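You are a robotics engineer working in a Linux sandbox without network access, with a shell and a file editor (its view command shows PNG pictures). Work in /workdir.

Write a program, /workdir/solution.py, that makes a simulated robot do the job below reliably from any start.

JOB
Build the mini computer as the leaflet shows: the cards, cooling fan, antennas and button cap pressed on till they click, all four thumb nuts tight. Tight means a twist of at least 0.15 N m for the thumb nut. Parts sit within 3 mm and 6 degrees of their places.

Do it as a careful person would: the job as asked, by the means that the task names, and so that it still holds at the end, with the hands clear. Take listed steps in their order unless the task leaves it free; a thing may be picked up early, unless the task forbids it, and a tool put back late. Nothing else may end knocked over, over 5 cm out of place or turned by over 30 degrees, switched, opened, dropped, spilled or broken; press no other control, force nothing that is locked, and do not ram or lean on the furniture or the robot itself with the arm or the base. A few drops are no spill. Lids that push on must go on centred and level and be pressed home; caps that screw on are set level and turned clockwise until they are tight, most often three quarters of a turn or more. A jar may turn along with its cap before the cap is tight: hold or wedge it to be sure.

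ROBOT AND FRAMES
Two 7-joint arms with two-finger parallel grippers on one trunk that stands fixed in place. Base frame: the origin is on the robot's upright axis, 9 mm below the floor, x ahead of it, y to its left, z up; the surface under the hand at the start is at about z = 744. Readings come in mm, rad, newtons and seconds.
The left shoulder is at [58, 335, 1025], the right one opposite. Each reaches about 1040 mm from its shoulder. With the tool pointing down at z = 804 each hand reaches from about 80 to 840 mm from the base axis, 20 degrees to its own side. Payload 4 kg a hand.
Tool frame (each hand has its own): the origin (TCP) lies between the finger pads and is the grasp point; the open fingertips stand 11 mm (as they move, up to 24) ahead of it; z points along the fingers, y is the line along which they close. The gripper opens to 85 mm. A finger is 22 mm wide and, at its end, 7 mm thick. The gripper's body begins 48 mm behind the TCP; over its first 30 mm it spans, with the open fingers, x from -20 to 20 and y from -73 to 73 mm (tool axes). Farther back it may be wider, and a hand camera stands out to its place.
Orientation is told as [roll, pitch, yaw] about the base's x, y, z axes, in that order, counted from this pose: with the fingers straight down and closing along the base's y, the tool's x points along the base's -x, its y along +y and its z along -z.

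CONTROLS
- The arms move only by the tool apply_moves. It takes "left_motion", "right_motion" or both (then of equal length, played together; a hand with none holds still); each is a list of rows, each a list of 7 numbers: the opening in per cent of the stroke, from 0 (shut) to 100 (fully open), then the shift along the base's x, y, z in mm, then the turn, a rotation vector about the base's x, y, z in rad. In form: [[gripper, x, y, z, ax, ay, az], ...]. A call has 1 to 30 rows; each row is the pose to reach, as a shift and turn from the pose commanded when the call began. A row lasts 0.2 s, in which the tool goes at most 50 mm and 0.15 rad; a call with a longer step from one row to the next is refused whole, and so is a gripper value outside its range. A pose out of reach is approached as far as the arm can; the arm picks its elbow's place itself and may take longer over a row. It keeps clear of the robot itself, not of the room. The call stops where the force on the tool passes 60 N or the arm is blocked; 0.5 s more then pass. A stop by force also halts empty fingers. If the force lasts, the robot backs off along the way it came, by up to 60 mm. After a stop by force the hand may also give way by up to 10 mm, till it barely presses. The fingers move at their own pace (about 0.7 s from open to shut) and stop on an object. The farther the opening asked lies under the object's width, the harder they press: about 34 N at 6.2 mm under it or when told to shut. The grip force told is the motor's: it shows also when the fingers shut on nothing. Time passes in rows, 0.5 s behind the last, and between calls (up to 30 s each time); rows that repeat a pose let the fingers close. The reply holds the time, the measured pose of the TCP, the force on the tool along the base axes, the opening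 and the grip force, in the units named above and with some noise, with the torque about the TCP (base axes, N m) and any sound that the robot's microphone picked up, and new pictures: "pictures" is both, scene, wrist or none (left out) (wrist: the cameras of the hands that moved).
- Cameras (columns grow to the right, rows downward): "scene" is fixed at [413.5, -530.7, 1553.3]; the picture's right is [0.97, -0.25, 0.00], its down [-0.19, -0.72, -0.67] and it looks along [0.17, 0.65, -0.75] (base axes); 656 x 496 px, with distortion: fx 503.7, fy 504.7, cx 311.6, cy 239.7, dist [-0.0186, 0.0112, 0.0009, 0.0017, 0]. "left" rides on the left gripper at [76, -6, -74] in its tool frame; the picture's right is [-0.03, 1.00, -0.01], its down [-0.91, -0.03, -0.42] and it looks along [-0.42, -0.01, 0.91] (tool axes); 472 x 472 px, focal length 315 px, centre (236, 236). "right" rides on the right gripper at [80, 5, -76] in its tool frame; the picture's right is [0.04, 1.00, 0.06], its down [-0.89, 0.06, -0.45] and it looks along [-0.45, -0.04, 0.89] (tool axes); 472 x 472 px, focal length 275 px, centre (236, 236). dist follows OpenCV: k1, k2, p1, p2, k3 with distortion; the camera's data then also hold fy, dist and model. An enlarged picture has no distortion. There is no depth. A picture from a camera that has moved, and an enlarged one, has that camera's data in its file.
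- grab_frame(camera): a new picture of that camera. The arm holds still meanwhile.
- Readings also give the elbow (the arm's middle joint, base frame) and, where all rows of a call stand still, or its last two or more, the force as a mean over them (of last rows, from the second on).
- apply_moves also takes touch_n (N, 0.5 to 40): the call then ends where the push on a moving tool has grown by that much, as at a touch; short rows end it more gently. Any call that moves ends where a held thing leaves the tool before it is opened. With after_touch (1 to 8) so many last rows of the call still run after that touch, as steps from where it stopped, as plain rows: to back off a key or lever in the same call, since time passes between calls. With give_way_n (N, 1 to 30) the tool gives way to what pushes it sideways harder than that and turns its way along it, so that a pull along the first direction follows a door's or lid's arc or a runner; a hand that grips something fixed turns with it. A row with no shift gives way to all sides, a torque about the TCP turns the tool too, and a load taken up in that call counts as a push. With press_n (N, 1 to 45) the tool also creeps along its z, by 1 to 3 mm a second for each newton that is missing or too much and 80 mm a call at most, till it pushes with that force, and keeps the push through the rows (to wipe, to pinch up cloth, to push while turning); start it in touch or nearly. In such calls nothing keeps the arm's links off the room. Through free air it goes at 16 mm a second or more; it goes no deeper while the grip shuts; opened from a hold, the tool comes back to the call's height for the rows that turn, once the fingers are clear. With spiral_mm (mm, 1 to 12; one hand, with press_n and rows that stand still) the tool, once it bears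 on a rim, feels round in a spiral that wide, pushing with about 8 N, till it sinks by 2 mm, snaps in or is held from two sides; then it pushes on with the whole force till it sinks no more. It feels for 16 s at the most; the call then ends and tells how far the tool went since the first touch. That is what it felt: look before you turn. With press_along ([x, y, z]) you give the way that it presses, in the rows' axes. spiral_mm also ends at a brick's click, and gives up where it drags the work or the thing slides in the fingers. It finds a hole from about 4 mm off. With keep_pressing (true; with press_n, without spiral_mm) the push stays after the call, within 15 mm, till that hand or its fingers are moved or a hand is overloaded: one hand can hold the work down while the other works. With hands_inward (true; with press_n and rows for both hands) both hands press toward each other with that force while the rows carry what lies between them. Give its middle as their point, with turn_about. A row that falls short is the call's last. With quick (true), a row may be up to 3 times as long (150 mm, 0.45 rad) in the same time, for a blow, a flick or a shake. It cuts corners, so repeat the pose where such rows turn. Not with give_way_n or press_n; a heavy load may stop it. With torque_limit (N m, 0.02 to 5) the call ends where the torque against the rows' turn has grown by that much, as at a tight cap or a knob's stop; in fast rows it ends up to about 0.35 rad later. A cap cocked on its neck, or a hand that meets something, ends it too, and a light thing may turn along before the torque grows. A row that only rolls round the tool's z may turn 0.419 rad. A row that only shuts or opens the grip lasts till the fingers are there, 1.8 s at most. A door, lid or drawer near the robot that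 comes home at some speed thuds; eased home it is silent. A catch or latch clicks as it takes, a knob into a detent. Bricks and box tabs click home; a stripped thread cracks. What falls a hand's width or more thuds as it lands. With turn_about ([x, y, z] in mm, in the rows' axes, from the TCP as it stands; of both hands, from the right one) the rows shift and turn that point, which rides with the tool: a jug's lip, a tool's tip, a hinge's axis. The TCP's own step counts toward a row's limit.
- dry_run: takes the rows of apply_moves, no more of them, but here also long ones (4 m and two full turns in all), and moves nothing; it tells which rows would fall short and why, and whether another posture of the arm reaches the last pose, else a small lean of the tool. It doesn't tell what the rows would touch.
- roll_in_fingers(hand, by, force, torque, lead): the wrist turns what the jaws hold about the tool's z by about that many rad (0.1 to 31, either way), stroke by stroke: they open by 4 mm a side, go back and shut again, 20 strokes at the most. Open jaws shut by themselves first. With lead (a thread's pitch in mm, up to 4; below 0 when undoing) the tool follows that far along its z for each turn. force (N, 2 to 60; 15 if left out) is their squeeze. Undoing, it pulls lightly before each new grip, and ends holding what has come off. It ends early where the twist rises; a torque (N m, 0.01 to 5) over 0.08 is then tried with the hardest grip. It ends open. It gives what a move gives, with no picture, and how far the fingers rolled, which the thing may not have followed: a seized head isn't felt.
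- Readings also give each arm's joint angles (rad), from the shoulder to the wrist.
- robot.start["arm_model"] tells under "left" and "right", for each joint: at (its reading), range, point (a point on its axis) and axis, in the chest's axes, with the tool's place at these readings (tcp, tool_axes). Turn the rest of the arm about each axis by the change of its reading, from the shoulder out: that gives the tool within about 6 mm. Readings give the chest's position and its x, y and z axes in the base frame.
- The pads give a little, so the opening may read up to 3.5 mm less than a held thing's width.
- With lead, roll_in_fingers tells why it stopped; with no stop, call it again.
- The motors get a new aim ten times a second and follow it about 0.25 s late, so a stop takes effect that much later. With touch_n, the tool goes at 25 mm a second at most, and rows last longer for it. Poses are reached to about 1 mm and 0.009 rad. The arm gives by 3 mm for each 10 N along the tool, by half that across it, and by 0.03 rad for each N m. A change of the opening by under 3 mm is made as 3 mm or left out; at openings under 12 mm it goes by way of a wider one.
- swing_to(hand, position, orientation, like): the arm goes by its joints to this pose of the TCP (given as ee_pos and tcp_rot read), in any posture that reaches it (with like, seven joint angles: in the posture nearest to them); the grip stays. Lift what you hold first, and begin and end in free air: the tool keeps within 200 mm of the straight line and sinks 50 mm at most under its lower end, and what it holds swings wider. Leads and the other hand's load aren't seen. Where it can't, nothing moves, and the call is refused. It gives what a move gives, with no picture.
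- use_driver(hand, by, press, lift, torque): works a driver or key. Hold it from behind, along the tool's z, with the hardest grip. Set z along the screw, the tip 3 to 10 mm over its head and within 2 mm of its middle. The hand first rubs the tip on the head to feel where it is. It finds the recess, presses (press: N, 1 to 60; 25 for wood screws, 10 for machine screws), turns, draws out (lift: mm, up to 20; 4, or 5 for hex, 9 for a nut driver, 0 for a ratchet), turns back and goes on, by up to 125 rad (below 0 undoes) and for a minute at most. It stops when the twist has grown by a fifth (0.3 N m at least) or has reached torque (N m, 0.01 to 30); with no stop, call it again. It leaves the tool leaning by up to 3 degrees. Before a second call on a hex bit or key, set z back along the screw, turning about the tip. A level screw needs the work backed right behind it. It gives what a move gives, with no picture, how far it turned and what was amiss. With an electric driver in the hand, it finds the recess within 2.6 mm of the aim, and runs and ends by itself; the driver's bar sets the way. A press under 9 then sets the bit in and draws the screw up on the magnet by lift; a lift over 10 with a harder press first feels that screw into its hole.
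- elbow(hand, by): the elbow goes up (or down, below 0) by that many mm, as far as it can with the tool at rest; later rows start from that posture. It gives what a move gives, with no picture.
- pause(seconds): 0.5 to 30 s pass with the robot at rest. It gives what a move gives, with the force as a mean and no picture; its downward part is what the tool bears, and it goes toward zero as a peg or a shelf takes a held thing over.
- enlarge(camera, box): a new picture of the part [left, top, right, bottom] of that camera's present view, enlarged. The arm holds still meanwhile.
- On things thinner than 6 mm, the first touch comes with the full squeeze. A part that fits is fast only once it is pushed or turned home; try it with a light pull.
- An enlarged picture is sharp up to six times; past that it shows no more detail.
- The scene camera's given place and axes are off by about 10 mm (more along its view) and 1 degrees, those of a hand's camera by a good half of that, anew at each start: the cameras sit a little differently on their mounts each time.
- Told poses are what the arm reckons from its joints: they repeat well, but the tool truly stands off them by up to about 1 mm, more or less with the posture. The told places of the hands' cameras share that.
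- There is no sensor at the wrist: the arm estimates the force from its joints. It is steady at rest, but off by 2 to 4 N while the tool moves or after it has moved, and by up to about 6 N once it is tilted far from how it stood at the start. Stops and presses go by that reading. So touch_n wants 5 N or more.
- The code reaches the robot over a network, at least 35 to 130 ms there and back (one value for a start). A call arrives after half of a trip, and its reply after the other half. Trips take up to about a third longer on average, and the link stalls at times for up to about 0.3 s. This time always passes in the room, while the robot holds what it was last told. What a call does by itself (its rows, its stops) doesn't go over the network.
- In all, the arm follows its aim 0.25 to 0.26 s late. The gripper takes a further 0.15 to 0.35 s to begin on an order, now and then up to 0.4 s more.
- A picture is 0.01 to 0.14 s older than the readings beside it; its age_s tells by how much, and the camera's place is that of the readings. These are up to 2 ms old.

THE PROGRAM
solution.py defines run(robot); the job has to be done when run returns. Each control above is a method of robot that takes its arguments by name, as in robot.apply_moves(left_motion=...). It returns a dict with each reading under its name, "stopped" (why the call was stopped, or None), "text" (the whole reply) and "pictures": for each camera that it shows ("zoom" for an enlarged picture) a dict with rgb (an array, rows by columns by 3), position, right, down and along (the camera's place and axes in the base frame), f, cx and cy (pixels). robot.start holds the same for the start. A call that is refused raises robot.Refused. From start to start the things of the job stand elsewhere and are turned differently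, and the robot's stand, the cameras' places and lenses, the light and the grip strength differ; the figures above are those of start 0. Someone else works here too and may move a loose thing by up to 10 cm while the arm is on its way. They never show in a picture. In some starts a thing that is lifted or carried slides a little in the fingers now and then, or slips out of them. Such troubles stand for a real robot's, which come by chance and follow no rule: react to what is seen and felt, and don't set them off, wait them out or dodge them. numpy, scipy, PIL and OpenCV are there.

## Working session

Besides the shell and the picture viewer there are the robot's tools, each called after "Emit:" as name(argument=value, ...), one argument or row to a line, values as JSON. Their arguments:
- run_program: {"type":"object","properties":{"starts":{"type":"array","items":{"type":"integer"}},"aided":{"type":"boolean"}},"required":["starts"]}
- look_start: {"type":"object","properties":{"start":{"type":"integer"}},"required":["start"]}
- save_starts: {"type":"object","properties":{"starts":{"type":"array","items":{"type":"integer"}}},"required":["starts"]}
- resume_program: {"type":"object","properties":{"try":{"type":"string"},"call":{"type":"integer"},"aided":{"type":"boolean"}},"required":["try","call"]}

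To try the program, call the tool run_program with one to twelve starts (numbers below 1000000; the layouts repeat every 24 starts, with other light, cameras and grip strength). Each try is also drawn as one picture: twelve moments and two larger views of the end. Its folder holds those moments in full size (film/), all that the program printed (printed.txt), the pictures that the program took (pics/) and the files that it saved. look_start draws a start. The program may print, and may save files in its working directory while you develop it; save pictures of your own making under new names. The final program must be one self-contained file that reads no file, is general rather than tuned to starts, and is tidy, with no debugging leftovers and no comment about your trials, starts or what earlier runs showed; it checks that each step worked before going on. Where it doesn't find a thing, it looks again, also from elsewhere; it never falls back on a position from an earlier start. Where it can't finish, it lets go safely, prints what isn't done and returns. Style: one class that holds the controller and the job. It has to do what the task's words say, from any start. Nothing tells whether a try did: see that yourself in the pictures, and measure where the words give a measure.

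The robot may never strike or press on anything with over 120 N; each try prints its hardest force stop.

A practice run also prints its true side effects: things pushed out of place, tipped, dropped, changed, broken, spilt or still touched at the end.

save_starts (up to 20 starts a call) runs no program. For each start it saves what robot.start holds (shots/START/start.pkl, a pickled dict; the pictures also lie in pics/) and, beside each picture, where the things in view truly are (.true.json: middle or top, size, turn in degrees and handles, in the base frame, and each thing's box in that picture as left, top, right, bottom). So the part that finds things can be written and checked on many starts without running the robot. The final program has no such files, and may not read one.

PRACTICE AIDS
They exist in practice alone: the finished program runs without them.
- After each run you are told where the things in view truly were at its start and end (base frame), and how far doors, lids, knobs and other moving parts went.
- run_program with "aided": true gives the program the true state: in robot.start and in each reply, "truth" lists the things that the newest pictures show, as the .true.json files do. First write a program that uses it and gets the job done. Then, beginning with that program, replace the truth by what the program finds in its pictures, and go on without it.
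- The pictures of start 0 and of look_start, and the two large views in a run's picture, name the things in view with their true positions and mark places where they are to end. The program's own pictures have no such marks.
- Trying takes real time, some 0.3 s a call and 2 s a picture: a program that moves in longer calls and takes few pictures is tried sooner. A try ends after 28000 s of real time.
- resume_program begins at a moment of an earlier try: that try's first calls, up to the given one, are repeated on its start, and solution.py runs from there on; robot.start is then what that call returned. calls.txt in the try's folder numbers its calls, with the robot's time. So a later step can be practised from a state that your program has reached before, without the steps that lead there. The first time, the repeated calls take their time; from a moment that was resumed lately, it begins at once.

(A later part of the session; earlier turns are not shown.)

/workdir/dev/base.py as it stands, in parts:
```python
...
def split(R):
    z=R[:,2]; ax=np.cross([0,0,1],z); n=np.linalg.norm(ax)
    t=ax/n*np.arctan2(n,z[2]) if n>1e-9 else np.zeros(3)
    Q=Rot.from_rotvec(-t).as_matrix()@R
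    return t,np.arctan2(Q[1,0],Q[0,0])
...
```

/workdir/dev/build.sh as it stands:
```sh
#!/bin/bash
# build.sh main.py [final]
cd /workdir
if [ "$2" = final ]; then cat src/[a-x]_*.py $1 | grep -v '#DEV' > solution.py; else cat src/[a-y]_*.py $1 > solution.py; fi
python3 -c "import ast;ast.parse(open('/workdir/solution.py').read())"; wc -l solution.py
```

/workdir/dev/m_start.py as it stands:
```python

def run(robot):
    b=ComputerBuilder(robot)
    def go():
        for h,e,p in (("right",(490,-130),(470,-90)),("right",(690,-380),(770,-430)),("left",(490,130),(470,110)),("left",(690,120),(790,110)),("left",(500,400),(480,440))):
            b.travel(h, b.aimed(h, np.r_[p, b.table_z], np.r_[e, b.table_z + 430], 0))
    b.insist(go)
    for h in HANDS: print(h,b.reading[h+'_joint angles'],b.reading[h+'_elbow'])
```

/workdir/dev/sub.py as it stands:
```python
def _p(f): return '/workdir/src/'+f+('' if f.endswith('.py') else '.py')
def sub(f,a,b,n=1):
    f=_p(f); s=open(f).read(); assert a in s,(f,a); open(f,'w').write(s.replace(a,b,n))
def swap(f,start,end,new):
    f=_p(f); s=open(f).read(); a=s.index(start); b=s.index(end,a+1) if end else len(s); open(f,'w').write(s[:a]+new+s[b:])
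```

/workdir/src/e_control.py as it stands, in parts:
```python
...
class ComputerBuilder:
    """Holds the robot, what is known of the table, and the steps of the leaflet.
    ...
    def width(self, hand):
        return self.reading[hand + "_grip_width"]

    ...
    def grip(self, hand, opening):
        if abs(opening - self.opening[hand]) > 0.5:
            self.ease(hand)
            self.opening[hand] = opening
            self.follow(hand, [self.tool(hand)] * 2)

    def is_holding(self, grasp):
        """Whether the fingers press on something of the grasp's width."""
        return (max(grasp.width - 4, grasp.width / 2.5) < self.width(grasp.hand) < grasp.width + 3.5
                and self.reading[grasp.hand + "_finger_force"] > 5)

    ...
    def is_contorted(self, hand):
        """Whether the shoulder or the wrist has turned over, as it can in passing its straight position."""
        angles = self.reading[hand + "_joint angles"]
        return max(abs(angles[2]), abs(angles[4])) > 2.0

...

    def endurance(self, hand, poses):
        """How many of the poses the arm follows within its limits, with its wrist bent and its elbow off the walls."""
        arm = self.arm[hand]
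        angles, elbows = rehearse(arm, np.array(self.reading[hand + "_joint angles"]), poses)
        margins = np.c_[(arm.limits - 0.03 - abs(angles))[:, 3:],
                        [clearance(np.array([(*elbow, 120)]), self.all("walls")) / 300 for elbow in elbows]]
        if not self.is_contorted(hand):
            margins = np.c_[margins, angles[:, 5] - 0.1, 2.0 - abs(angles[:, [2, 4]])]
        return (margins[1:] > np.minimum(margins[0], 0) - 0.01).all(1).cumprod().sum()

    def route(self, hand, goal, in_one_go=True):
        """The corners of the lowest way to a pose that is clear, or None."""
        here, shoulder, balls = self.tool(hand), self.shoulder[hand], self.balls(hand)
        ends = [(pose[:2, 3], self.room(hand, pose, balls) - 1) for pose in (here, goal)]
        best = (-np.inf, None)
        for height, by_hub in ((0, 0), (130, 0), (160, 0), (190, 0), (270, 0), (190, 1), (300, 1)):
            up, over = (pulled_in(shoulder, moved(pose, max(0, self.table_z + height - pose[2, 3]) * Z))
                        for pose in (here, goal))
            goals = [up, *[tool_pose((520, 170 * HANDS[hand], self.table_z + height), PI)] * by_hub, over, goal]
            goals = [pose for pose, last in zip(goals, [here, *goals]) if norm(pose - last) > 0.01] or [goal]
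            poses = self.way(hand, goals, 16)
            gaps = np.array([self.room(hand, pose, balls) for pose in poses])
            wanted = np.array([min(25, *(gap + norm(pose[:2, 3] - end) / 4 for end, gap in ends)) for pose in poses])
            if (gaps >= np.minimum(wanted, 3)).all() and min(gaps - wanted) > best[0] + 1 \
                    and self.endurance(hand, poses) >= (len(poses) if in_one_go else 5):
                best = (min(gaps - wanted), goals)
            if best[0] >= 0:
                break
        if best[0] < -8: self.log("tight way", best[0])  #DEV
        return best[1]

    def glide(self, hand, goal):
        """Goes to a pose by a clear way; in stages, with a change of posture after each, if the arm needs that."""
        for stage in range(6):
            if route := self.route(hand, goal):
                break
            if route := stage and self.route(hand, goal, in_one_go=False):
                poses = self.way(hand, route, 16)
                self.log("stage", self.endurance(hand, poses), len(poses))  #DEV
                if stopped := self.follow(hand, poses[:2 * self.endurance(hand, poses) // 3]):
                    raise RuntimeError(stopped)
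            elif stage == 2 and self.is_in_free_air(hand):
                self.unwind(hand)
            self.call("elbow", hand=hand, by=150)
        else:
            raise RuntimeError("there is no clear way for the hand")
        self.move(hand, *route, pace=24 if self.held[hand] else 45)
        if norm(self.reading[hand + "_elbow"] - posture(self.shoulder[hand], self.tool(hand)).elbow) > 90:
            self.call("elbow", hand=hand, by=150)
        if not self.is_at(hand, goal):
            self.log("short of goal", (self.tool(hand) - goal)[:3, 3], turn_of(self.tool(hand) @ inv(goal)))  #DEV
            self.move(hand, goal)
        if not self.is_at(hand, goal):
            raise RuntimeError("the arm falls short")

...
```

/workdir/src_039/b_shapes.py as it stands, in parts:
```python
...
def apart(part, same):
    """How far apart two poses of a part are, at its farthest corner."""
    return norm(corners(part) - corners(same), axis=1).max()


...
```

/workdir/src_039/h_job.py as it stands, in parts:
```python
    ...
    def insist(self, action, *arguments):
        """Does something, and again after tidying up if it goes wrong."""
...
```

```bash
cd /workdir; for s in 615 48; do sed -E 's/ F \[.* q / q /' runs/046_start$s/trace.txt | cut -c1-230 | head -10; done; sed -n 1,42p src/g_handle.py; sed -n 113,232p src/g_handle.py; awk '{printf "%s:%s:%s ", $1,$2,substr($4,1,3)}' runs/039_start621/calls.txt | cut -c900-3800; ls runs/039_start621/pics/*.png | sed 's/.*\///' | head -110 | tr '\n' ' '
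```

```text
1 apply_moves left {'left_motion': 24} t 5.4 [405.8, 319.9, 1041.2] [0.002, 0.002, 3.018] q [0.157, 0.103, 0.148, 1.768, -0.017, 1.271, 0.12] [104.9, 328.0, 1443.1] 
2 apply_moves left {'left_motion': 4} t 6.8 [399.9, 330.0, 1039.8] [0.002, 0.004, 3.138] q [0.147, 0.089, 0.168, 1.787, -0.017, 1.264, 0.03] [99.1, 330.0, 1444.1] 
3 elbow right {'hand': 'right', 'by': 150} t 8.9 [422.9, -341.7, 1103.4] [0.0, 0.0, 0.0] q [2.119, -0.201, 1.997, 1.573, 0.183, 1.487, 3.011] [113.0, -389.1, 1437.9] ['right hand out of reach, approached as far as the arm can: row
4 elbow right {'hand': 'right', 'by': 150} t 10.0 [422.9, -341.8, 1103.3] [0.0, 0.0, 0.0] q [2.119, -0.201, 1.995, 1.573, 0.183, 1.487, 3.011] [113.0, -389.1, 1437.9] ['right hand out of reach, approached as far as the arm can: ro
5 swing_to right {'hand': 'right', 'position': [422.9, -341.8, 1103.3], 'orientation': [0.0, 0.0, 0.0], 'like': [0, 0.3, 0, 1.7, 0, 1.3, 0]} t 26.2 [422.8, -341.6, 1103.2] [-0.002, 0.0, 0.004] q [-2.225, -0.661, -1.3, 1.522, -0.64
6 elbow right {'hand': 'right', 'by': 150} t 29.4 [423.0, -342.2, 1103.1] [-0.002, 0.0, 0.004] q [-2.779, -0.145, -2.599, 1.536, -0.073, 1.482, -2.957] [113.9, -291.2, 1441.1] ['right hand out of reach, approached as far as the ar
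7 apply_moves right {'right_motion': 24} t 34.8 [437.5, -184.7, 1079.7] [-0.19, 0.129, 3.002] q [-2.403, -0.112, -2.543, 1.676, -0.223, 1.204, -0.211] [86.2, -283.7, 1443.0] 
8 apply_moves right {'right_motion': 8} t 37.0 [441.2, -152.0, 1073.7] [-0.096, 0.265, -2.656] q [-2.349, -0.115, -2.555, 1.703, -0.251, 1.121, 0.367] [84.0, -280.8, 1442.0] 
9 apply_moves right {'right_motion': 13} t 40.2 [349.5, -560.2, 1040.4] [-0.002, -0.004, 2.643] q [-2.957, -0.36, -1.897, 1.67, -0.347, 1.368, 0.614] [209.0, -287.9, 1416.1] 
10 elbow right {'hand': 'right', 'by': 150} t 41.3 [349.4, -560.0, 1040.5] [-0.002, -0.002, 2.643] q [-3.021, -0.311, -2.021, 1.672, -0.286, 1.342, 0.548] [190.9, -298.7, 1424.0] ['right hand out of reach, approached as far as the
1 elbow left {'hand': 'left', 'by': 150} t 2.4 [454.9, 297.9, 1078.3] [0.0, -0.002, 0.002] q [2.414, -0.3, 2.122, 1.548, 0.257, 1.435, 2.834] [159.0, 398.0, 1428.1] ['left hand out of reach, approached as far as the arm can: row 1
2 apply_moves left {'left_motion': 24} t 7.9 [402.4, 328.6, 1041.6] [0.0, 0.003, 3.016] q [2.48, -0.103, 2.478, 1.791, 0.066, 1.267, 0.106] [101.0, 341.0, 1444.2] 
3 apply_moves left {'left_motion': 4} t 9.3 [400.2, 330.2, 1039.9] [0.0, 0.003, 3.14] q [2.473, -0.098, 2.478, 1.801, 0.063, 1.26, -0.009] [98.9, 340.1, 1444.1] 
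4 swing_to left {'hand': 'left', 'position': [400.2, 330.2, 1039.9], 'orientation': [0.0, 0.003, 3.14], 'like': [0, 0.3, 0, 1.7, 0, 1.3, 0]} t 16.6 [400.6, 330.5, 1040.2] [-0.003, 0.0, 3.138] q [-0.052, 0.098, -0.056, 1.777, 0.009
5 apply_moves right {'right_motion': 24} t 22.3 [433.9, -142.6, 1068.1] [-0.165, 0.318, -2.662] q [0.014, 0.073, -0.307, 1.78, -0.227, 1.016, 0.284] [88.9, -334.9, 1444.9] 
6 apply_moves right {'right_motion': 11} t 25.1 [654.5, -378.1, 1058.8] [0.042, 0.508, 3.06] q [-0.066, 0.353, -0.017, 1.51, 0.089, 0.775, -0.089] [205.1, -344.9, 1420.0] 
7 apply_moves right {'right_motion': 11} t 27.9 [350.1, -560.1, 1039.6] [0.004, 0.003, 2.644] q [-0.511, 0.161, 0.188, 1.707, -0.028, 1.274, 0.208] [117.3, -368.1, 1440.2] 
8 apply_moves left {'left_motion': 8} t 30.1 [430.5, 158.3, 1075.5] [0.031, 0.225, 2.674] q [0.162, 0.087, -0.255, 1.702, -0.023, 1.133, 0.065] [96.1, 329.9, 1443.9] 
9 apply_moves left {'left_motion': 8} t 32.3 [652.7, 140.3, 1063.1] [-0.082, 0.464, 2.829] q [0.243, 0.445, -0.185, 1.346, 0.25, 0.911, -0.208] [235.9, 292.1, 1405.0] 
10 apply_moves left {'left_motion': 11} t 35.1 [432.6, 396.7, 1077.8] [-0.14, 0.216, -2.92] q [-0.033, 0.026, 0.003, 1.765, 0.192, 1.171, -0.26] [71.1, 335.9, 1445.2] 

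    # ------------------------------------------------------------ planning holds

    def effort(self, hand, tool, opening, part, approach=30):
        """How awkward it is to have the open fingers round the part at that pose; infinite if it can't be done."""
        if not self.reaches(hand, tool) or not self.reaches(hand, moved(tool, approach * Z)):
            return np.inf
        balls = hand_balls(opening)
        if self.room(hand, tool, balls, part) < -0.3 or self.room(hand, moved(tool, 150 * Z), balls) < 5:
            return np.inf
        gap, arm = self.room(hand, moved(tool, -6 * way_in(tool)), balls, part), posture(self.shoulder[hand], tool)
        return 0.03 * max(0, 7 - gap) ** 2 + 0.01 * arm.roll ** 4 + 0.3 * arm.swing ** 2 + (arm.stretch / 800) ** 12

    def effort_at(self, goal, grasp, entry=0):
        tool = moved(goal @ inv(grasp.in_hand), 1.5 * Z)
        return self.effort(grasp.hand, tool, grasp.width + RELEASE, grasp.part, max(30, entry + 14))

    def grasps(self, part, ways):
        """Those of the ways to hold a part that a hand can get at, the easiest first."""
        found = []
        for way, hand in product(ways, HANDS):
            balks = sum(abs(way.tool[:3, 1] @ tool[:3, 1]) > 0.85 and norm(at(way.tool - tool, 15 * Z)) < 12
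                        for tool in part.balked)
            cost = way.cost + 4 * balks + self.effort(hand, way.tool, way.width + SLACK, part) if balks < 3 else np.inf
            if cost < np.inf and clearance(placed_balls(way.tool, hand_balls(way.width + 6)), [part]) > 0.3 \
                    and self.room(hand, way.tool, hand_balls(way.width), part) > -1:
                found.append(Record(part=part, hand=hand, in_hand=inv(way.tool) @ part.pose, width=way.width,
                                    tries=way.tries, cost=cost))
        return sorted(found, key=cost_of)

    def plan(self, part, goals, entry=0):
        """The easiest grasp that carries a part to one of the goals, or None."""
        best = Record(cost=np.inf)
        for tilt in (0, 0.15, 0.3, 0.45, 0.6):
            if 3 * tilt ** 2 > best.cost:
                break
            for grasp, goal in product(self.grasps(part, holds(part, {tilt, -tilt})), goals):
                if grasp.cost < best.cost - 0.1:
                    cost = grasp.cost + self.effort_at(goal, grasp, entry)
                    best = min(best, Record(**{**vars(grasp), "cost": cost, "goal": goal}), key=cost_of)
        return best if best.cost < np.inf else None

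    def rise(self, hand, by, pace=12):
        """Lifts the hand by the steepest way that leads out from round a thing."""
        tool = self.tool(hand)
        self.move(hand, pulled_in(self.shoulder[hand], moved(tool, -max(by, 0) * way_in(tool))), pace=pace)

    def close_ups(self, hand, part, tool):
        """Two pictures of a part, from either side of the way by which the tool comes to it."""
        views, balls = [], np.r_[hand_balls(0), hand_balls(WIDE_OPEN)]
        for side in (50, -50):
            pose = pulled_in(self.shoulder[hand], tool @ frame((-15, side, -60)))
            for _ in range(12):
                if self.room(hand, pose, balls) < 12:
                    options = [moved(pose, 12 * Z + shift * pose[:3, 1]) for shift in (0, -side / 4)]
                    pose = max((pulled_in(self.shoulder[hand], option) for option in options),
                               key=lambda option: round(self.room(hand, option, balls) / 4))
            self.travel(hand, pose)
            views.append(self.picture(hand, middle(part), radius(part) + 25))
        return views

    def examine(self, grasp):
        """Measures where a part is, from the way by which the hand is to come to it."""
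        part, others = grasp.part, self.beside(grasp.part)
        views = self.close_ups(grasp.hand, part, part.pose @ inv(grasp.in_hand))
        seen = (self.pinpoint if self.is_faint(part) else measure)(views, part, others)
        self.log("look", part.kind, middle(seen) - middle(part), slant(seen) * 57.3, seen.score, seen.quality, *measure.info)  #DEV
        if merit(seen) < 0.15:
            self.lose(part)
            raise RuntimeError(f"the {part.kind} isn't where it was")
        part.pose = moved(seen.pose, max(self.table_z - bottom(seen), 0) * Z)
        if is_overturned(views, part, others):
            self.log("overturned", is_overturned.info)  #DEV
            part.pose = overturned(part)
            raise RuntimeError(f"the {part.kind} lies the other way up")

    def reach_round(self, grasp):
        """Lowers the open fingers round a part."""
        part, hand, tool = grasp.part, grasp.hand, grasp.part.pose @ inv(grasp.in_hand)
        along, part.balked = way_in(tool), (*part.balked, tool)
        self.grip(hand, grasp.width + SLACK)
        self.travel(hand, pulled_in(self.shoulder[hand], moved(tool, (min((corners(part) - tool[:3, 3]) @ along) - 36) * along)))
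        if not self.feel(hand, moved(tool, -6 * along), 5, along):
            self.feel(hand, moved(tool, 2 * (not grasp.tries) * along), 2, along)
        if (tool - self.tool(hand))[:3, 3] @ along > 2:
            raise RuntimeError(f"the fingers met something beside the {part.kind}")

    def take(self, grasp):
        """Picks a part up, or takes it out of the other hand."""
        part, hand = grasp.part, grasp.hand
        if not self.held[OTHER[hand]]:
            self.examine(grasp)
        self.reach_round(grasp)
        is_flat = top(part) - bottom(part) < 7 and grasp.tries == 0  # a hard squeeze would make the fingertips climb over it
        self.grip(hand, (grasp.width - 3) * is_flat)
        self.log("gripped", self.width(hand), grasp.width, self.reading[hand + "_finger_force"], (self.tool(hand) @ grasp.in_hand - part.pose)[:3, 3])  #DEV
        if not self.is_holding(grasp):
            self.grip(hand, max(self.width(hand), grasp.width) + SLACK)
            raise RuntimeError(f"the fingers missed the {part.kind}")
        grasp.in_hand = frame((inv(self.tool(hand)) @ part.pose - grasp.in_hand)[:3, 3] * (1, 0, 1)) @ grasp.in_hand
        self.held[hand], self.things, part.balked = grasp, self.beside(part), ()
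        if self.held[OTHER[hand]]:
            self.release(OTHER[hand])
        on_work = clearance(part_balls(part), [other for other in self.things if other.seat]) < 3
        self.rise(hand, 75 if on_work else 25, 7)
        self.check_hold(hand)

    def check_hold(self, hand):
        """Measures how the part lies in the fingers, in which it may have slid down or swivelled."""
        grasp, part = self.held[hand], self.carried(hand, self.tool(hand))
        view = self.picture(hand, middle(part), radius(part) + 18)
        if not self.is_holding(grasp):
            raise RuntimeError(f"the {part.kind} has slipped out")
        if part.kind == "base plate":
            return
        down, closing = way_in(view.tool), view.tool[:3, 1]
        axes = np.array([down, np.cross(closing, down), closing])
        seen = fit([view], part, (.1, 1.5, .5, .01, .01, .02) if part.kind in PLATES else (1, 0, .5, 0, 0, 0), 2, axes=axes)
        if grasp.width > 6:  # a card that is seen edge-on doesn't show how deep it sits
            slid = search([view], part, 12, 1.5, 0.3, axes=axes * [[1], [0.2], [1]])
            slid = fit([view], slid, (2, .1, .5, .02, .02, .05), 2, axes=axes)
            if slid.quality > max(seen.quality + 0.2, 0.6):
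                self.log("SLID", apart(slid, part), seen.quality)  #DEV
                seen = slid
        self.log("hold", part.kind, axes @ (middle(seen) - middle(part)), (axes @ turn_of(seen.pose @ inv(part.pose)) * 57.3)[2], seen.quality, "w", self.width(hand))  #DEV
        if seen.quality > 0.45:
            grasp.in_hand = inv(view.tool) @ seen.pose

    def release(self, hand):
        """Opens the fingers until they press on nothing.  Returns what they held."""
        grasp = self.held[hand]
        opening = max(grasp.width, self.width(hand) - 1) + RELEASE
        for wider in (0, 5, 10):
            self.grip(hand, opening + wider)
            if self.reading[hand + "_finger_force"] < 1.5:
                break
        self.held[hand] = None
        return grasp.part

    def let_go(self, hand, pose):
        """Lets go of a part that now rests at the pose, and lifts the fingers clear of it."""
        part = self.release(hand)
        part.pose = righted(posed(part, pose))
        self.things.append(part)
        self.rise(hand, max(top(part) + 40, self.table_z + 125) - self.tool(hand)[2, 3], 20)

    def set_down(self, hand, goal):
        """Rests what the hand holds on the table."""
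        self.travel(hand, moved(goal @ inv(self.held[hand].in_hand), 25 * Z))
        self.check_hold(hand)
        self.feel(hand, moved(goal @ inv(self.held[hand].in_hand), -1 * Z), 3)
        self.let_go(hand, moved(goal, (self.table_z - bottom(posed(self.held[hand].part, goal))) * Z))

    def put_aside(self, hand):
        place = self.resting_place([self.held[hand]], self.clearing(None))
        if not place:
            raise RuntimeError(f"there is no place to set the {self.held[hand].part.kind} down")
        self.log("aside", place.pose[:3, 3], place.pose[:3, 2], *yaw_and_lean(place.pose @ inv(place.grasp.in_hand)))  #DEV
        self.set_down(hand, place.pose)

    def hand_over(self, taking):
        """Shows a pinched part to the other hand, which takes it if it lies in the fingers as expected."""
l 74:190.2:app 75:190.3:enl 76:192.5:app 77:192.6:gra 78:198.5:app 79:198.6:gra 80:200.4:app 81:200.4:gra 82:202.4:app 83:204.8:app 84:207.4:app 85:208.8:app 86:210.1:app 87:212.9:app 88:213.0:gra 89:215.6:app 90:218.3:app 91:221.9:app 92:222.0:gra 93:224.6:app 94:224.7:gra 95:226.7:app 96:226.7:gra 97:231.3:app 98:231.3:enl 99:234.6:app 100:234.6:enl 101:237.0:app 102:237.2:gra 103:242.4:app 104:242.5:gra 105:244.3:app 106:244.4:gra 107:246.4:app 108:248.8:app 109:251.5:app 110:252.9:app 111:254.3:app 112:256.2:app 113:256.3:gra 114:259.9:app 115:262.6:app 116:266.2:app 117:266.3:gra 118:268.9:app 119:268.9:gra 120:270.9:app 121:271.0:gra 122:275.1:app 123:275.2:enl 124:278.4:app 125:278.4:enl 126:280.9:app 127:280.9:enl 128:285.6:app 129:285.6:gra 130:287.4:app 131:287.5:gra 132:289.7:app 133:292.1:app 134:294.7:app 135:296.1:app 136:297.6:app 137:300.4:app 138:300.4:gra 139:303.0:app 140:305.7:app 141:309.3:app 142:309.4:gra 143:312.0:app 144:312.1:gra 145:314.1:app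 146:314.1:gra 147:318.6:app 148:318.6:enl 149:321.9:app 150:321.9:enl 151:324.3:app 152:324.4:enl 153:328.6:app 154:328.7:gra 155:330.5:app 156:330.5:gra 157:332.8:app 158:335.1:app 159:337.7:app 160:339.1:app 161:340.4:app 162:343.1:app 163:343.2:gra 164:345.8:app 165:348.5:app 166:352.1:app 167:352.2:gra 168:354.8:app 169:354.8:gra 170:356.8:app 171:356.9:gra 172:361.8:app 173:361.8:enl 174:365.1:app 175:366.6:elb 176:366.6:enl 177:369.0:app 178:369.1:enl 179:373.1:app 180:373.3:gra 181:375.1:app 182:375.1:gra 183:377.1:app 184:379.5:app 185:382.1:app 186:383.4:app 187:384.8:app 188:387.6:app 189:387.7:gra 190:390.3:app 191:393.0:app 192:396.4:app 193:396.5:gra 194:399.1:app 195:399.2:gra 196:401.1:app 197:401.4:gra 198:406.0:app 199:406.1:enl 200:409.3:app 201:409.4:enl 202:411.9:app 203:412.0:enl 204:415.9:app 205:416.0:gra 206:417.8:app 207:417.9:gra 208:420.1:app 209:422.4:app 210:425.0:app 211:426.4:app 212:427.7:app 213:430.5:app 214:430.5:gra 215:433.1:app 216:435.8:app 217:439.0:app 218:439.1:gra 219:441.7:app 220:441.8:gra 221:443.8:app 222:443.8:gra 223:448.6:app 224:448.6:enl 225:451.9:app 226:453.5:elb 227:453.6:enl 228:456.2:app 229:456.3:enl 230:459.6:app 231:459.6:gra 232:462.2:app 233:462.3:gra 234:466.3:app 235:469.9:app 236:470.0:enl 237:471.8:app 238:471.9:enl 239:474.2:app 240:476.2:app 241:477.8:app 242:479.4:app 243:480.9:app 244:482.9:app 245:482.9:gra 246:488.7:app 247:488.8:gra 248:489.1:gra 249:491.8:app 250:493.1:app 251:498.1:app 252:500.7:app 253:502.7:app 254:504.3:app 255:504.4:enl 256:507.0:app 257:507.0:enl 258:511.1:app 259:513.9:app 260:513.9:enl 261:515.7:app 262:515.8:enl 263:517.5:app 264:519.1:app 265:520.5:app 266:522.0:app 267:523.9:app 268:525.8:app 269:526.1:enl 270:531.8:app 271:531.8:enl 272:532.0:gra 273:534.0:app 274:535.3:app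 275:537.1:app 276:538.9:app 277:540.8:app 278:542.4:app 279:542.5:enl 280:544.2:app 281:544.3:enl 282:544.4:gra
000_left.png 000_right.png 000_scene.png 006_right.png 008_right.png 010_right.png 013_right.png 017_left.png 019_left.png 022_left.png 024_left.png 027_zoom.png 029_zoom.png 032_zoom.png 034_zoom.png 037_zoom.png 039_zoom.png 042_zoom.png 045_zoom.png 049_zoom.png 052_zoom.png 054_zoom.png 056_zoom.png 059_zoom.png 062_zoom.png 065_zoom.png 068_right.png 070_right.png 078_right.png 083_right.png 085_right.png 087_right.png 090_zoom.png 092_zoom.png 094_right.png 097_right.png 099_right.png 107_right.png 112_right.png 114_right.png 116_right.png 118_zoom.png 121_zoom.png 123_right.png 125_right.png 127_right.png 135_right.png 140_right.png 142_right.png 144_right.png 146_zoom.png 149_zoom.png 151_zoom.png 153_right.png 155_right.png 163_right.png 167_right.png 170_right.png 172_right.png 174_zoom.png 176_zoom.png 178_zoom.png 181_right.png 183_right.png 190_right.png 195_right.png 197_right.png 199_right.png 201_zoom.png 204_zoom.png 207_zoom.png 209_right.png 211_right.png 218_right.png 223_right.png 225_right.png 227_right.png 229_zoom.png 231_zoom.png 234_zoom.png 236_right.png 238_right.png 245_right.png 250_right.png 252_right.png 254_right.png 256_zoom.png 259_zoom.png 261_zoom.png 264_right.png 266_right.png 269_zoom.png 271_zoom.png 278_left.png 281_left.png 282_left.png 289_zoom.png 291_zoom.png 294_zoom.png 297_zoom.png 304_zoom.png 306_zoom.png 307_right.png 314_zoom.png 317_zoom.png 318_right.png 320_zoom.png 322_zoom.png 329_zoom.png 331_zoom.png 
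```

```bash
cd /workdir; cp src_039/e_control.py src/e_control.py; cd dev; cat > e.py <<'E'
from sub import *
sub('e_control','def endurance(self, hand, poses):','def endurance(self, hand, poses, may_contort=False):')
sub('e_control','''        if not self.is_contorted(hand):
            margins''','''        if not (may_contort or self.is_contorted(hand)):
            margins''')
sub('e_control','def route(self, hand, goal, in_one_go=True):','def route(self, hand, goal, in_one_go=True, may_contort=False):')
sub('e_control','self.endurance(hand, poses) >= (len','self.endurance(hand, poses, may_contort) >= (len')
sub('e_control','''        for stage in range(6):
            if route := self.route(hand, goal):''','''        for stage in range(7):
            if route := self.route(hand, goal, may_contort=stage == 6):''')
E
python3 e.py; cd ..; dev/build.sh dev/m_start.py; python3 - <<'E'
import cv2,numpy as np
F=['068_right','070_right','078_right','107_right','135_right','163_right','245_right','269_zoom','271_zoom','278_left','281_left','282_left']
I=[cv2.resize(cv2.imread(f'/workdir/runs/039_start621/pics/{f}.png'),(400,400)) for f in F]
for i,f in zip(I,F): cv2.putText(i,f,(2,14),0,.5,(0,255,255))
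cv2.imwrite('/workdir/view/a.png',np.vstack([np.hstack(I[k:k+4]) for k in (0,4,8)]))
E
```

```text
2088 solution.py
```

Emit:
run_program(
  starts=[615],
  aided=true,
)

```text
start 615: the program ran to its end; ended at 42 s after 16 calls; force stops 0; side effects: none; picture: runs/047_start615/film.png
truly, at the start (base frame, mm): base plate middle [533.0, -148.0, 781.0], turned -21.0 degrees; main board middle [834.0, 131.0, 752.0], turned 75.0 degrees; processor middle [579.0, -451.0, 760.0], turned 75.0 degrees; heat sink middle [515.0, 348.0, 755.0], turned -46.0 degrees; top plate middle [540.0, 99.0, 751.0], turned 12.0 degrees; spacer middle [772.0, -236.0, 764.0], turned 151.0 degrees; spacer middle [701.0, -135.0, 764.0], turned 173.0 degrees; spacer middle [763.0, -600.0, 764.0], turned -24.0 degrees; spacer middle [452.0, -308.0, 764.0], turned 134.0 degrees; memory stick middle [691.0, -306.0, 765.0], turned -104.0 degrees; memory stick middle [682.0, -341.0, 765.0], turned -104.0 degrees; storage card middle [674.0, -376.0, 765.0], turned -104.0 degrees; network card middle [609.0, -323.0, 765.0], turned -104.0 degrees; cooling fan middle [694.0, -616.0, 748.0], turned -131.0 degrees; thumb nut middle [758.0, 20.0, 748.0], turned -75.0 degrees; thumb nut middle [441.0, -362.0, 748.0], turned -23.0 degrees
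truly, at the end (base frame, mm): base plate middle [533.0, -148.0, 781.0], turned -21.0 degrees; main board middle [834.0, 131.0, 752.0], turned 75.0 degrees; processor middle [579.0, -451.0, 760.0], turned 75.0 degrees; heat sink middle [515.0, 348.0, 755.0], turned -46.0 degrees; top plate middle [540.0, 99.0, 751.0], turned 12.0 degrees; spacer middle [772.0, -236.0, 764.0], turned 151.0 degrees; spacer middle [701.0, -135.0, 764.0], turned 173.0 degrees; spacer middle [763.0, -600.0, 764.0], turned -24.0 degrees; spacer middle [452.0, -308.0, 764.0], turned 134.0 degrees; memory stick middle [691.0, -306.0, 765.0], turned -104.0 degrees; memory stick middle [682.0, -341.0, 765.0], turned -104.0 degrees; storage card middle [674.0, -376.0, 765.0], turned -104.0 degrees; cooling fan middle [694.0, -616.0, 748.0], turned -131.0 degrees; thumb nut middle [758.0, 20.0, 748.0], turned -75.0 degrees; thumb nut middle [441.0, -362.0, 748.0], turned -23.0 degrees; thumb nut middle [446.0, -446.0, 748.0], turned -176.0 degrees
left [0.195, 0.019, 0.284, 1.778, 0.122, 1.112, -0.173] [70.9, 334.1, 1445.1]
right [-0.367, 0.168, 0.37, 1.705, -0.065, 1.286, 0.248] [125.1, -361.1, 1439.0]
```

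View /workdir/view/a.png

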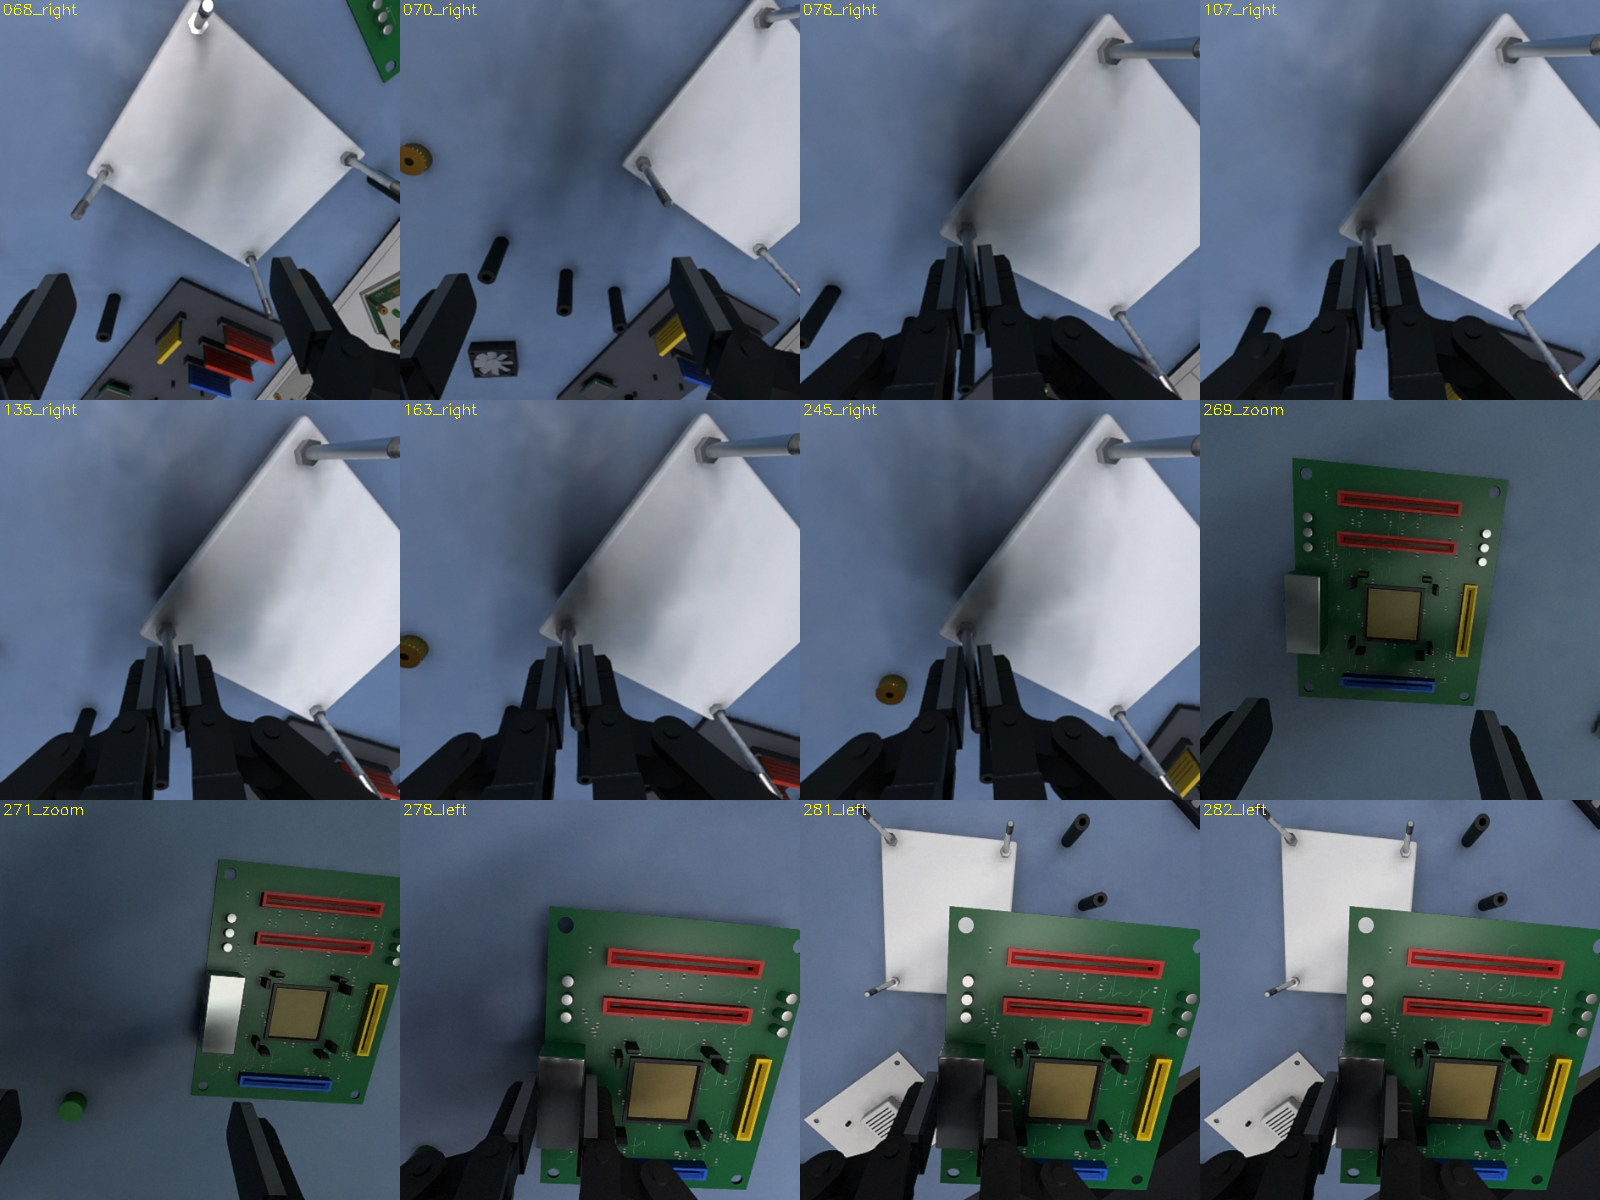

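```bash
cd /workdir; grep -n "is_holding" src/*.py | cut -c1-170; sed -n 231,246p src/g_handle.py; ls runs/039_start604/pics/*.png | sed 's/.*\///' | sort -n | tail -36 | tr '\n' ' '; tail -150 runs/039_start604/calls.txt | awk '{printf "%s:%.0f:%s ", $1,$2,substr($4,1,1)}'; python3 - <<'E'
import cv2,numpy as np,glob
F=sorted(glob.glob('/workdir/runs/039_start604/pics/*.png'),key=lambda f:int(f.split('/')[-1].split('_')[0]))[-20:]
I=[cv2.resize(cv2.imread(f),(320,320)) for f in F]
for i,f in zip(I,F): cv2.putText(i,f.split('/')[-1],(2,14),0,.5,(0,255,255))
cv2.imwrite('/workdir/view/a.png',np.vstack([np.hstack(I[k:k+5]) for k in (0,5,10,15)]))
E
```

```text
src/e_control.py:126:    def is_holding(self, grasp):
src/g_handle.py:167:        if not self.is_holding(grasp):
src/g_handle.py:182:        if not self.is_holding(grasp):
src/h_job.py:84:            if not self.is_holding(self.held[hand]):  # it may well have dropped into its seat, which the cameras will tell
src/h_job.py:314:            if grasp and not self.is_holding(grasp):
    def hand_over(self, taking):
        """Shows a pinched part to the other hand, which takes it if it lies in the fingers as expected."""
        giver = OTHER[taking.hand]
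        grasp = self.held[giver]
        self.log("hand over", taking.pose[:3, 3], taking.gaps)  #DEV
        grasp.tries -= 1
        self.travel(giver, taking.pose @ inv(grasp.in_hand))
        self.helping, part = giver, self.carried(giver, self.tool(giver))
        views = self.close_ups(taking.hand, part, part.pose @ inv(taking.in_hand))
        seen = fit(views, part, (1.5, 1.5, 1.5 * (part.kind in CARDS), .03, .03, .03), 3, axes=part.pose[:3, :3].T)
        self.log("shown", middle(seen) - middle(part), turn_of(seen.pose @ inv(part.pose)) * 57.3, seen.quality)  #DEV
        if seen.quality > 0.3:
            taking.part.pose = seen.pose
            self.take(taking)
        self.dismiss_helper()

572_left.png 573_zoom.png 599_zoom.png 601_zoom.png 602_left.png 605_zoom.png 607_zoom.png 614_zoom.png 617_zoom.png 618_right.png 627_zoom.png 629_zoom.png 637_zoom.png 640_zoom.png 641_right.png 653_zoom.png 654_right.png 668_zoom.png 677_zoom.png 679_zoom.png 686_zoom.png 689_zoom.png 690_left.png 698_zoom.png 700_zoom.png 707_zoom.png 710_zoom.png 711_right.png 722_zoom.png 723_right.png 737_zoom.png 744_zoom.png 746_zoom.png 753_zoom.png 756_zoom.png 757_left.png 558:1938:a 559:1938:e 560:1944:a 561:1946:a 562:1946:e 563:1946:g 564:1947:a 565:1949:a 566:1951:a 567:1953:a 568:1955:a 569:1956:a 570:1958:a 571:1963:a 572:1963:e 573:1965:a 574:1965:e 575:1967:a 576:1969:a 577:1972:a 578:1974:a 579:1976:a 580:1978:a 581:1978:e 582:1984:a 583:1986:a 584:1986:e 585:1986:g 586:1989:a 587:1990:a 588:1992:a 589:1994:a 590:1997:a 591:2012:a 592:2014:a 593:2016:a 594:2018:a 595:2020:a 596:2024:a 597:2024:e 598:2024:g 599:2026:a 600:2028:a 601:2030:a 602:2032:a 603:2034:a 604:2036:a 605:2054:a 606:2056:a 607:2058:a 608:2060:a 609:2066:a 610:2068:a 611:2069:e 612:2069:e 613:2071:a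 614:2073:a 615:2074:a 616:2079:a 617:2081:e 618:2086:s 619:2091:a 620:2091:e 621:2093:a 622:2093:e 623:2095:a 624:2097:a 625:2100:a 626:2102:a 627:2103:a 628:2105:a 629:2105:e 630:2112:a 631:2112:a 632:2112:e 633:2113:g 634:2114:a 635:2116:a 636:2118:a 637:2120:a 638:2122:a 639:2125:a 640:2128:a 641:2128:e 642:2131:a 643:2131:e 644:2133:a 645:2135:a 646:2138:a 647:2139:a 648:2141:a 649:2143:a 650:2143:e 651:2149:a 652:2151:a 653:2151:e 654:2151:g 655:2154:a 656:2155:a 657:2157:a 658:2159:a 659:2162:a 660:2166:a 661:2168:a 662:2170:a 663:2172:a 664:2175:a 665:2175:e 666:2175:g 667:2180:a 668:2181:a 669:2184:a 670:2186:a 671:2188:a 672:2198:a 673:2200:a 674:2203:a 675:2204:a 676:2211:a 677:2213:a 678:2215:e 679:2215:e 680:2218:a 681:2219:a 682:2221:a 683:2227:a 684:2228:a 685:2232:a 686:2232:e 687:2234:a 688:2234:e 689:2236:a 690:2238:a 691:2241:a 692:2243:a 693:2244:a 694:2246:a 695:2246:e 696:2252:a 697:2254:a 698:2254:e 699:2254:g 700:2255:a 701:2257:a 702:2259:a 703:2261:a 704:2263:a 705:2264:a 706:2266:a 707:2270:a 
```

View /workdir/view/a.png

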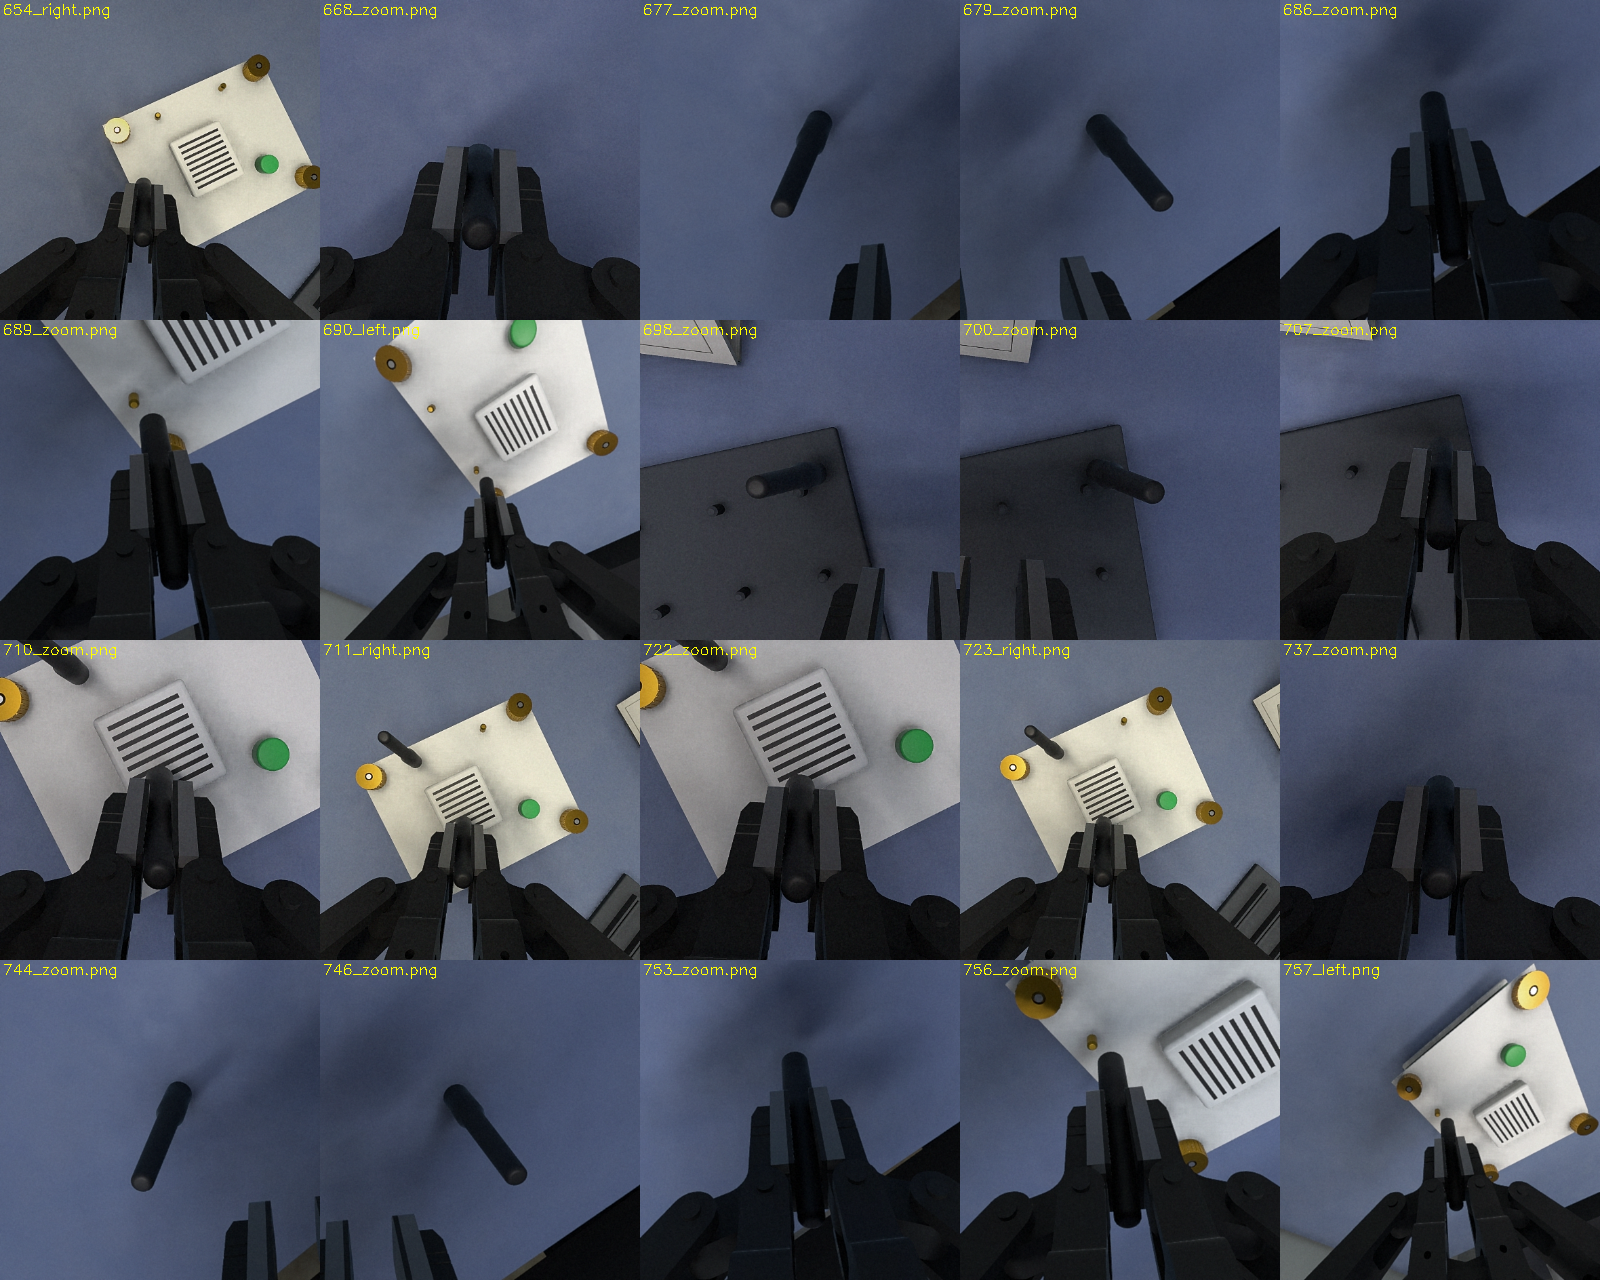

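```bash
cd /workdir/dev; cat > e.py <<'E'
from sub import *
sub('e_control','''        """Whether the fingers press on something of the grasp's width."""
        return (max(grasp.width - 4, grasp.width / 2.5) < self.width(grasp.hand) < grasp.width + 3.5
''','''        """Whether the fingers press on something of the grasp's width, or more: a heavy plate levers them apart."""
        return (self.width(grasp.hand) > max(grasp.width - 4, grasp.width / 2.5)
''')
sub('g_handle','''        if not self.is_holding(grasp):
            self.grip(hand, max(''','''        if not self.is_holding(grasp) or self.width(hand) > grasp.width + 3.5:
            self.grip(hand, max(''')
E
python3 e.py; cat > m_base.py <<'E'

def run(robot):
    b=ComputerBuilder(robot); b.done=0; b.insist(b.survey); b.insist(b.place_base)
E
cd ..; dev/build.sh dev/m_base.py
```

```text
2083 solution.py
```

Emit:
run_program(
  starts=[621],
  aided=true,
)

```text
start 621: the program ran to its end; ended at 187 s after 74 calls; force stops 0; side effects: none; picture: runs/048_start621/film.png
truly, at the start (base frame, mm): base plate middle [702.0, -68.0, 779.0], turned -25.0 degrees; main board middle [778.0, 105.0, 750.0], turned -39.0 degrees; processor middle [636.0, -370.0, 758.0], turned 62.0 degrees; heat sink middle [522.0, 343.0, 753.0], turned -62.0 degrees; top plate middle [489.0, 183.0, 750.0], turned 82.0 degrees; spacer middle [576.0, -212.0, 763.0], turned -63.0 degrees; spacer middle [626.0, -228.0, 763.0], turned -141.0 degrees; spacer middle [829.0, -61.0, 763.0], turned 69.0 degrees; spacer middle [515.0, -184.0, 763.0], turned -132.0 degrees; memory stick middle [767.0, -249.0, 763.0], turned -113.0 degrees; memory stick middle [754.0, -282.0, 763.0], turned -113.0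 degrees; storage card middle [740.0, -314.0, 763.0], turned -113.0 degrees; network card middle [686.0, -253.0, 763.0], turned -113.0 degrees; cooling fan middle [515.0, -340.0, 747.0], turned 98.0 degrees; thumb nut middle [419.0, -335.0, 747.0], turned 126.0 degrees; thumb nut middle [930.0, 311.0, 747.0], turned 134.0 degrees
truly, at the end (base frame, mm): base plate middle [622.0, -72.0, 779.0], turned -73.0 degrees; main board middle [778.0, 105.0, 750.0], turned -39.0 degrees; processor middle [636.0, -370.0, 758.0], turned 62.0 degrees; heat sink middle [522.0, 343.0, 753.0], turned -62.0 degrees; top plate middle [489.0, 183.0, 750.0], turned 82.0 degrees; spacer middle [576.0, -212.0, 763.0], turned -63.0 degrees; spacer middle [626.0, -228.0, 763.0], turned -141.0 degrees; spacer middle [829.0, -61.0, 763.0], turned 69.0 degrees; spacer middle [515.0, -184.0, 763.0], turned -132.0 degrees; memory stick middle [767.0, -249.0, 763.0], turned -113.0 degrees; memory stick middle [754.0, -282.0, 763.0], turned -113.0 degrees; storage card middle [740.0, -314.0, 763.0], turned -113.0 degrees; network card middle [686.0, -253.0, 763.0], turned -113.0 degrees; cooling fan middle [515.0, -340.0, 747.0], turned 98.0 degrees; thumb nut middle [419.0, -335.0, 747.0], turned 126.0 degrees; thumb nut middle [930.0, 311.0, 747.0], turned 134.0 degrees
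```

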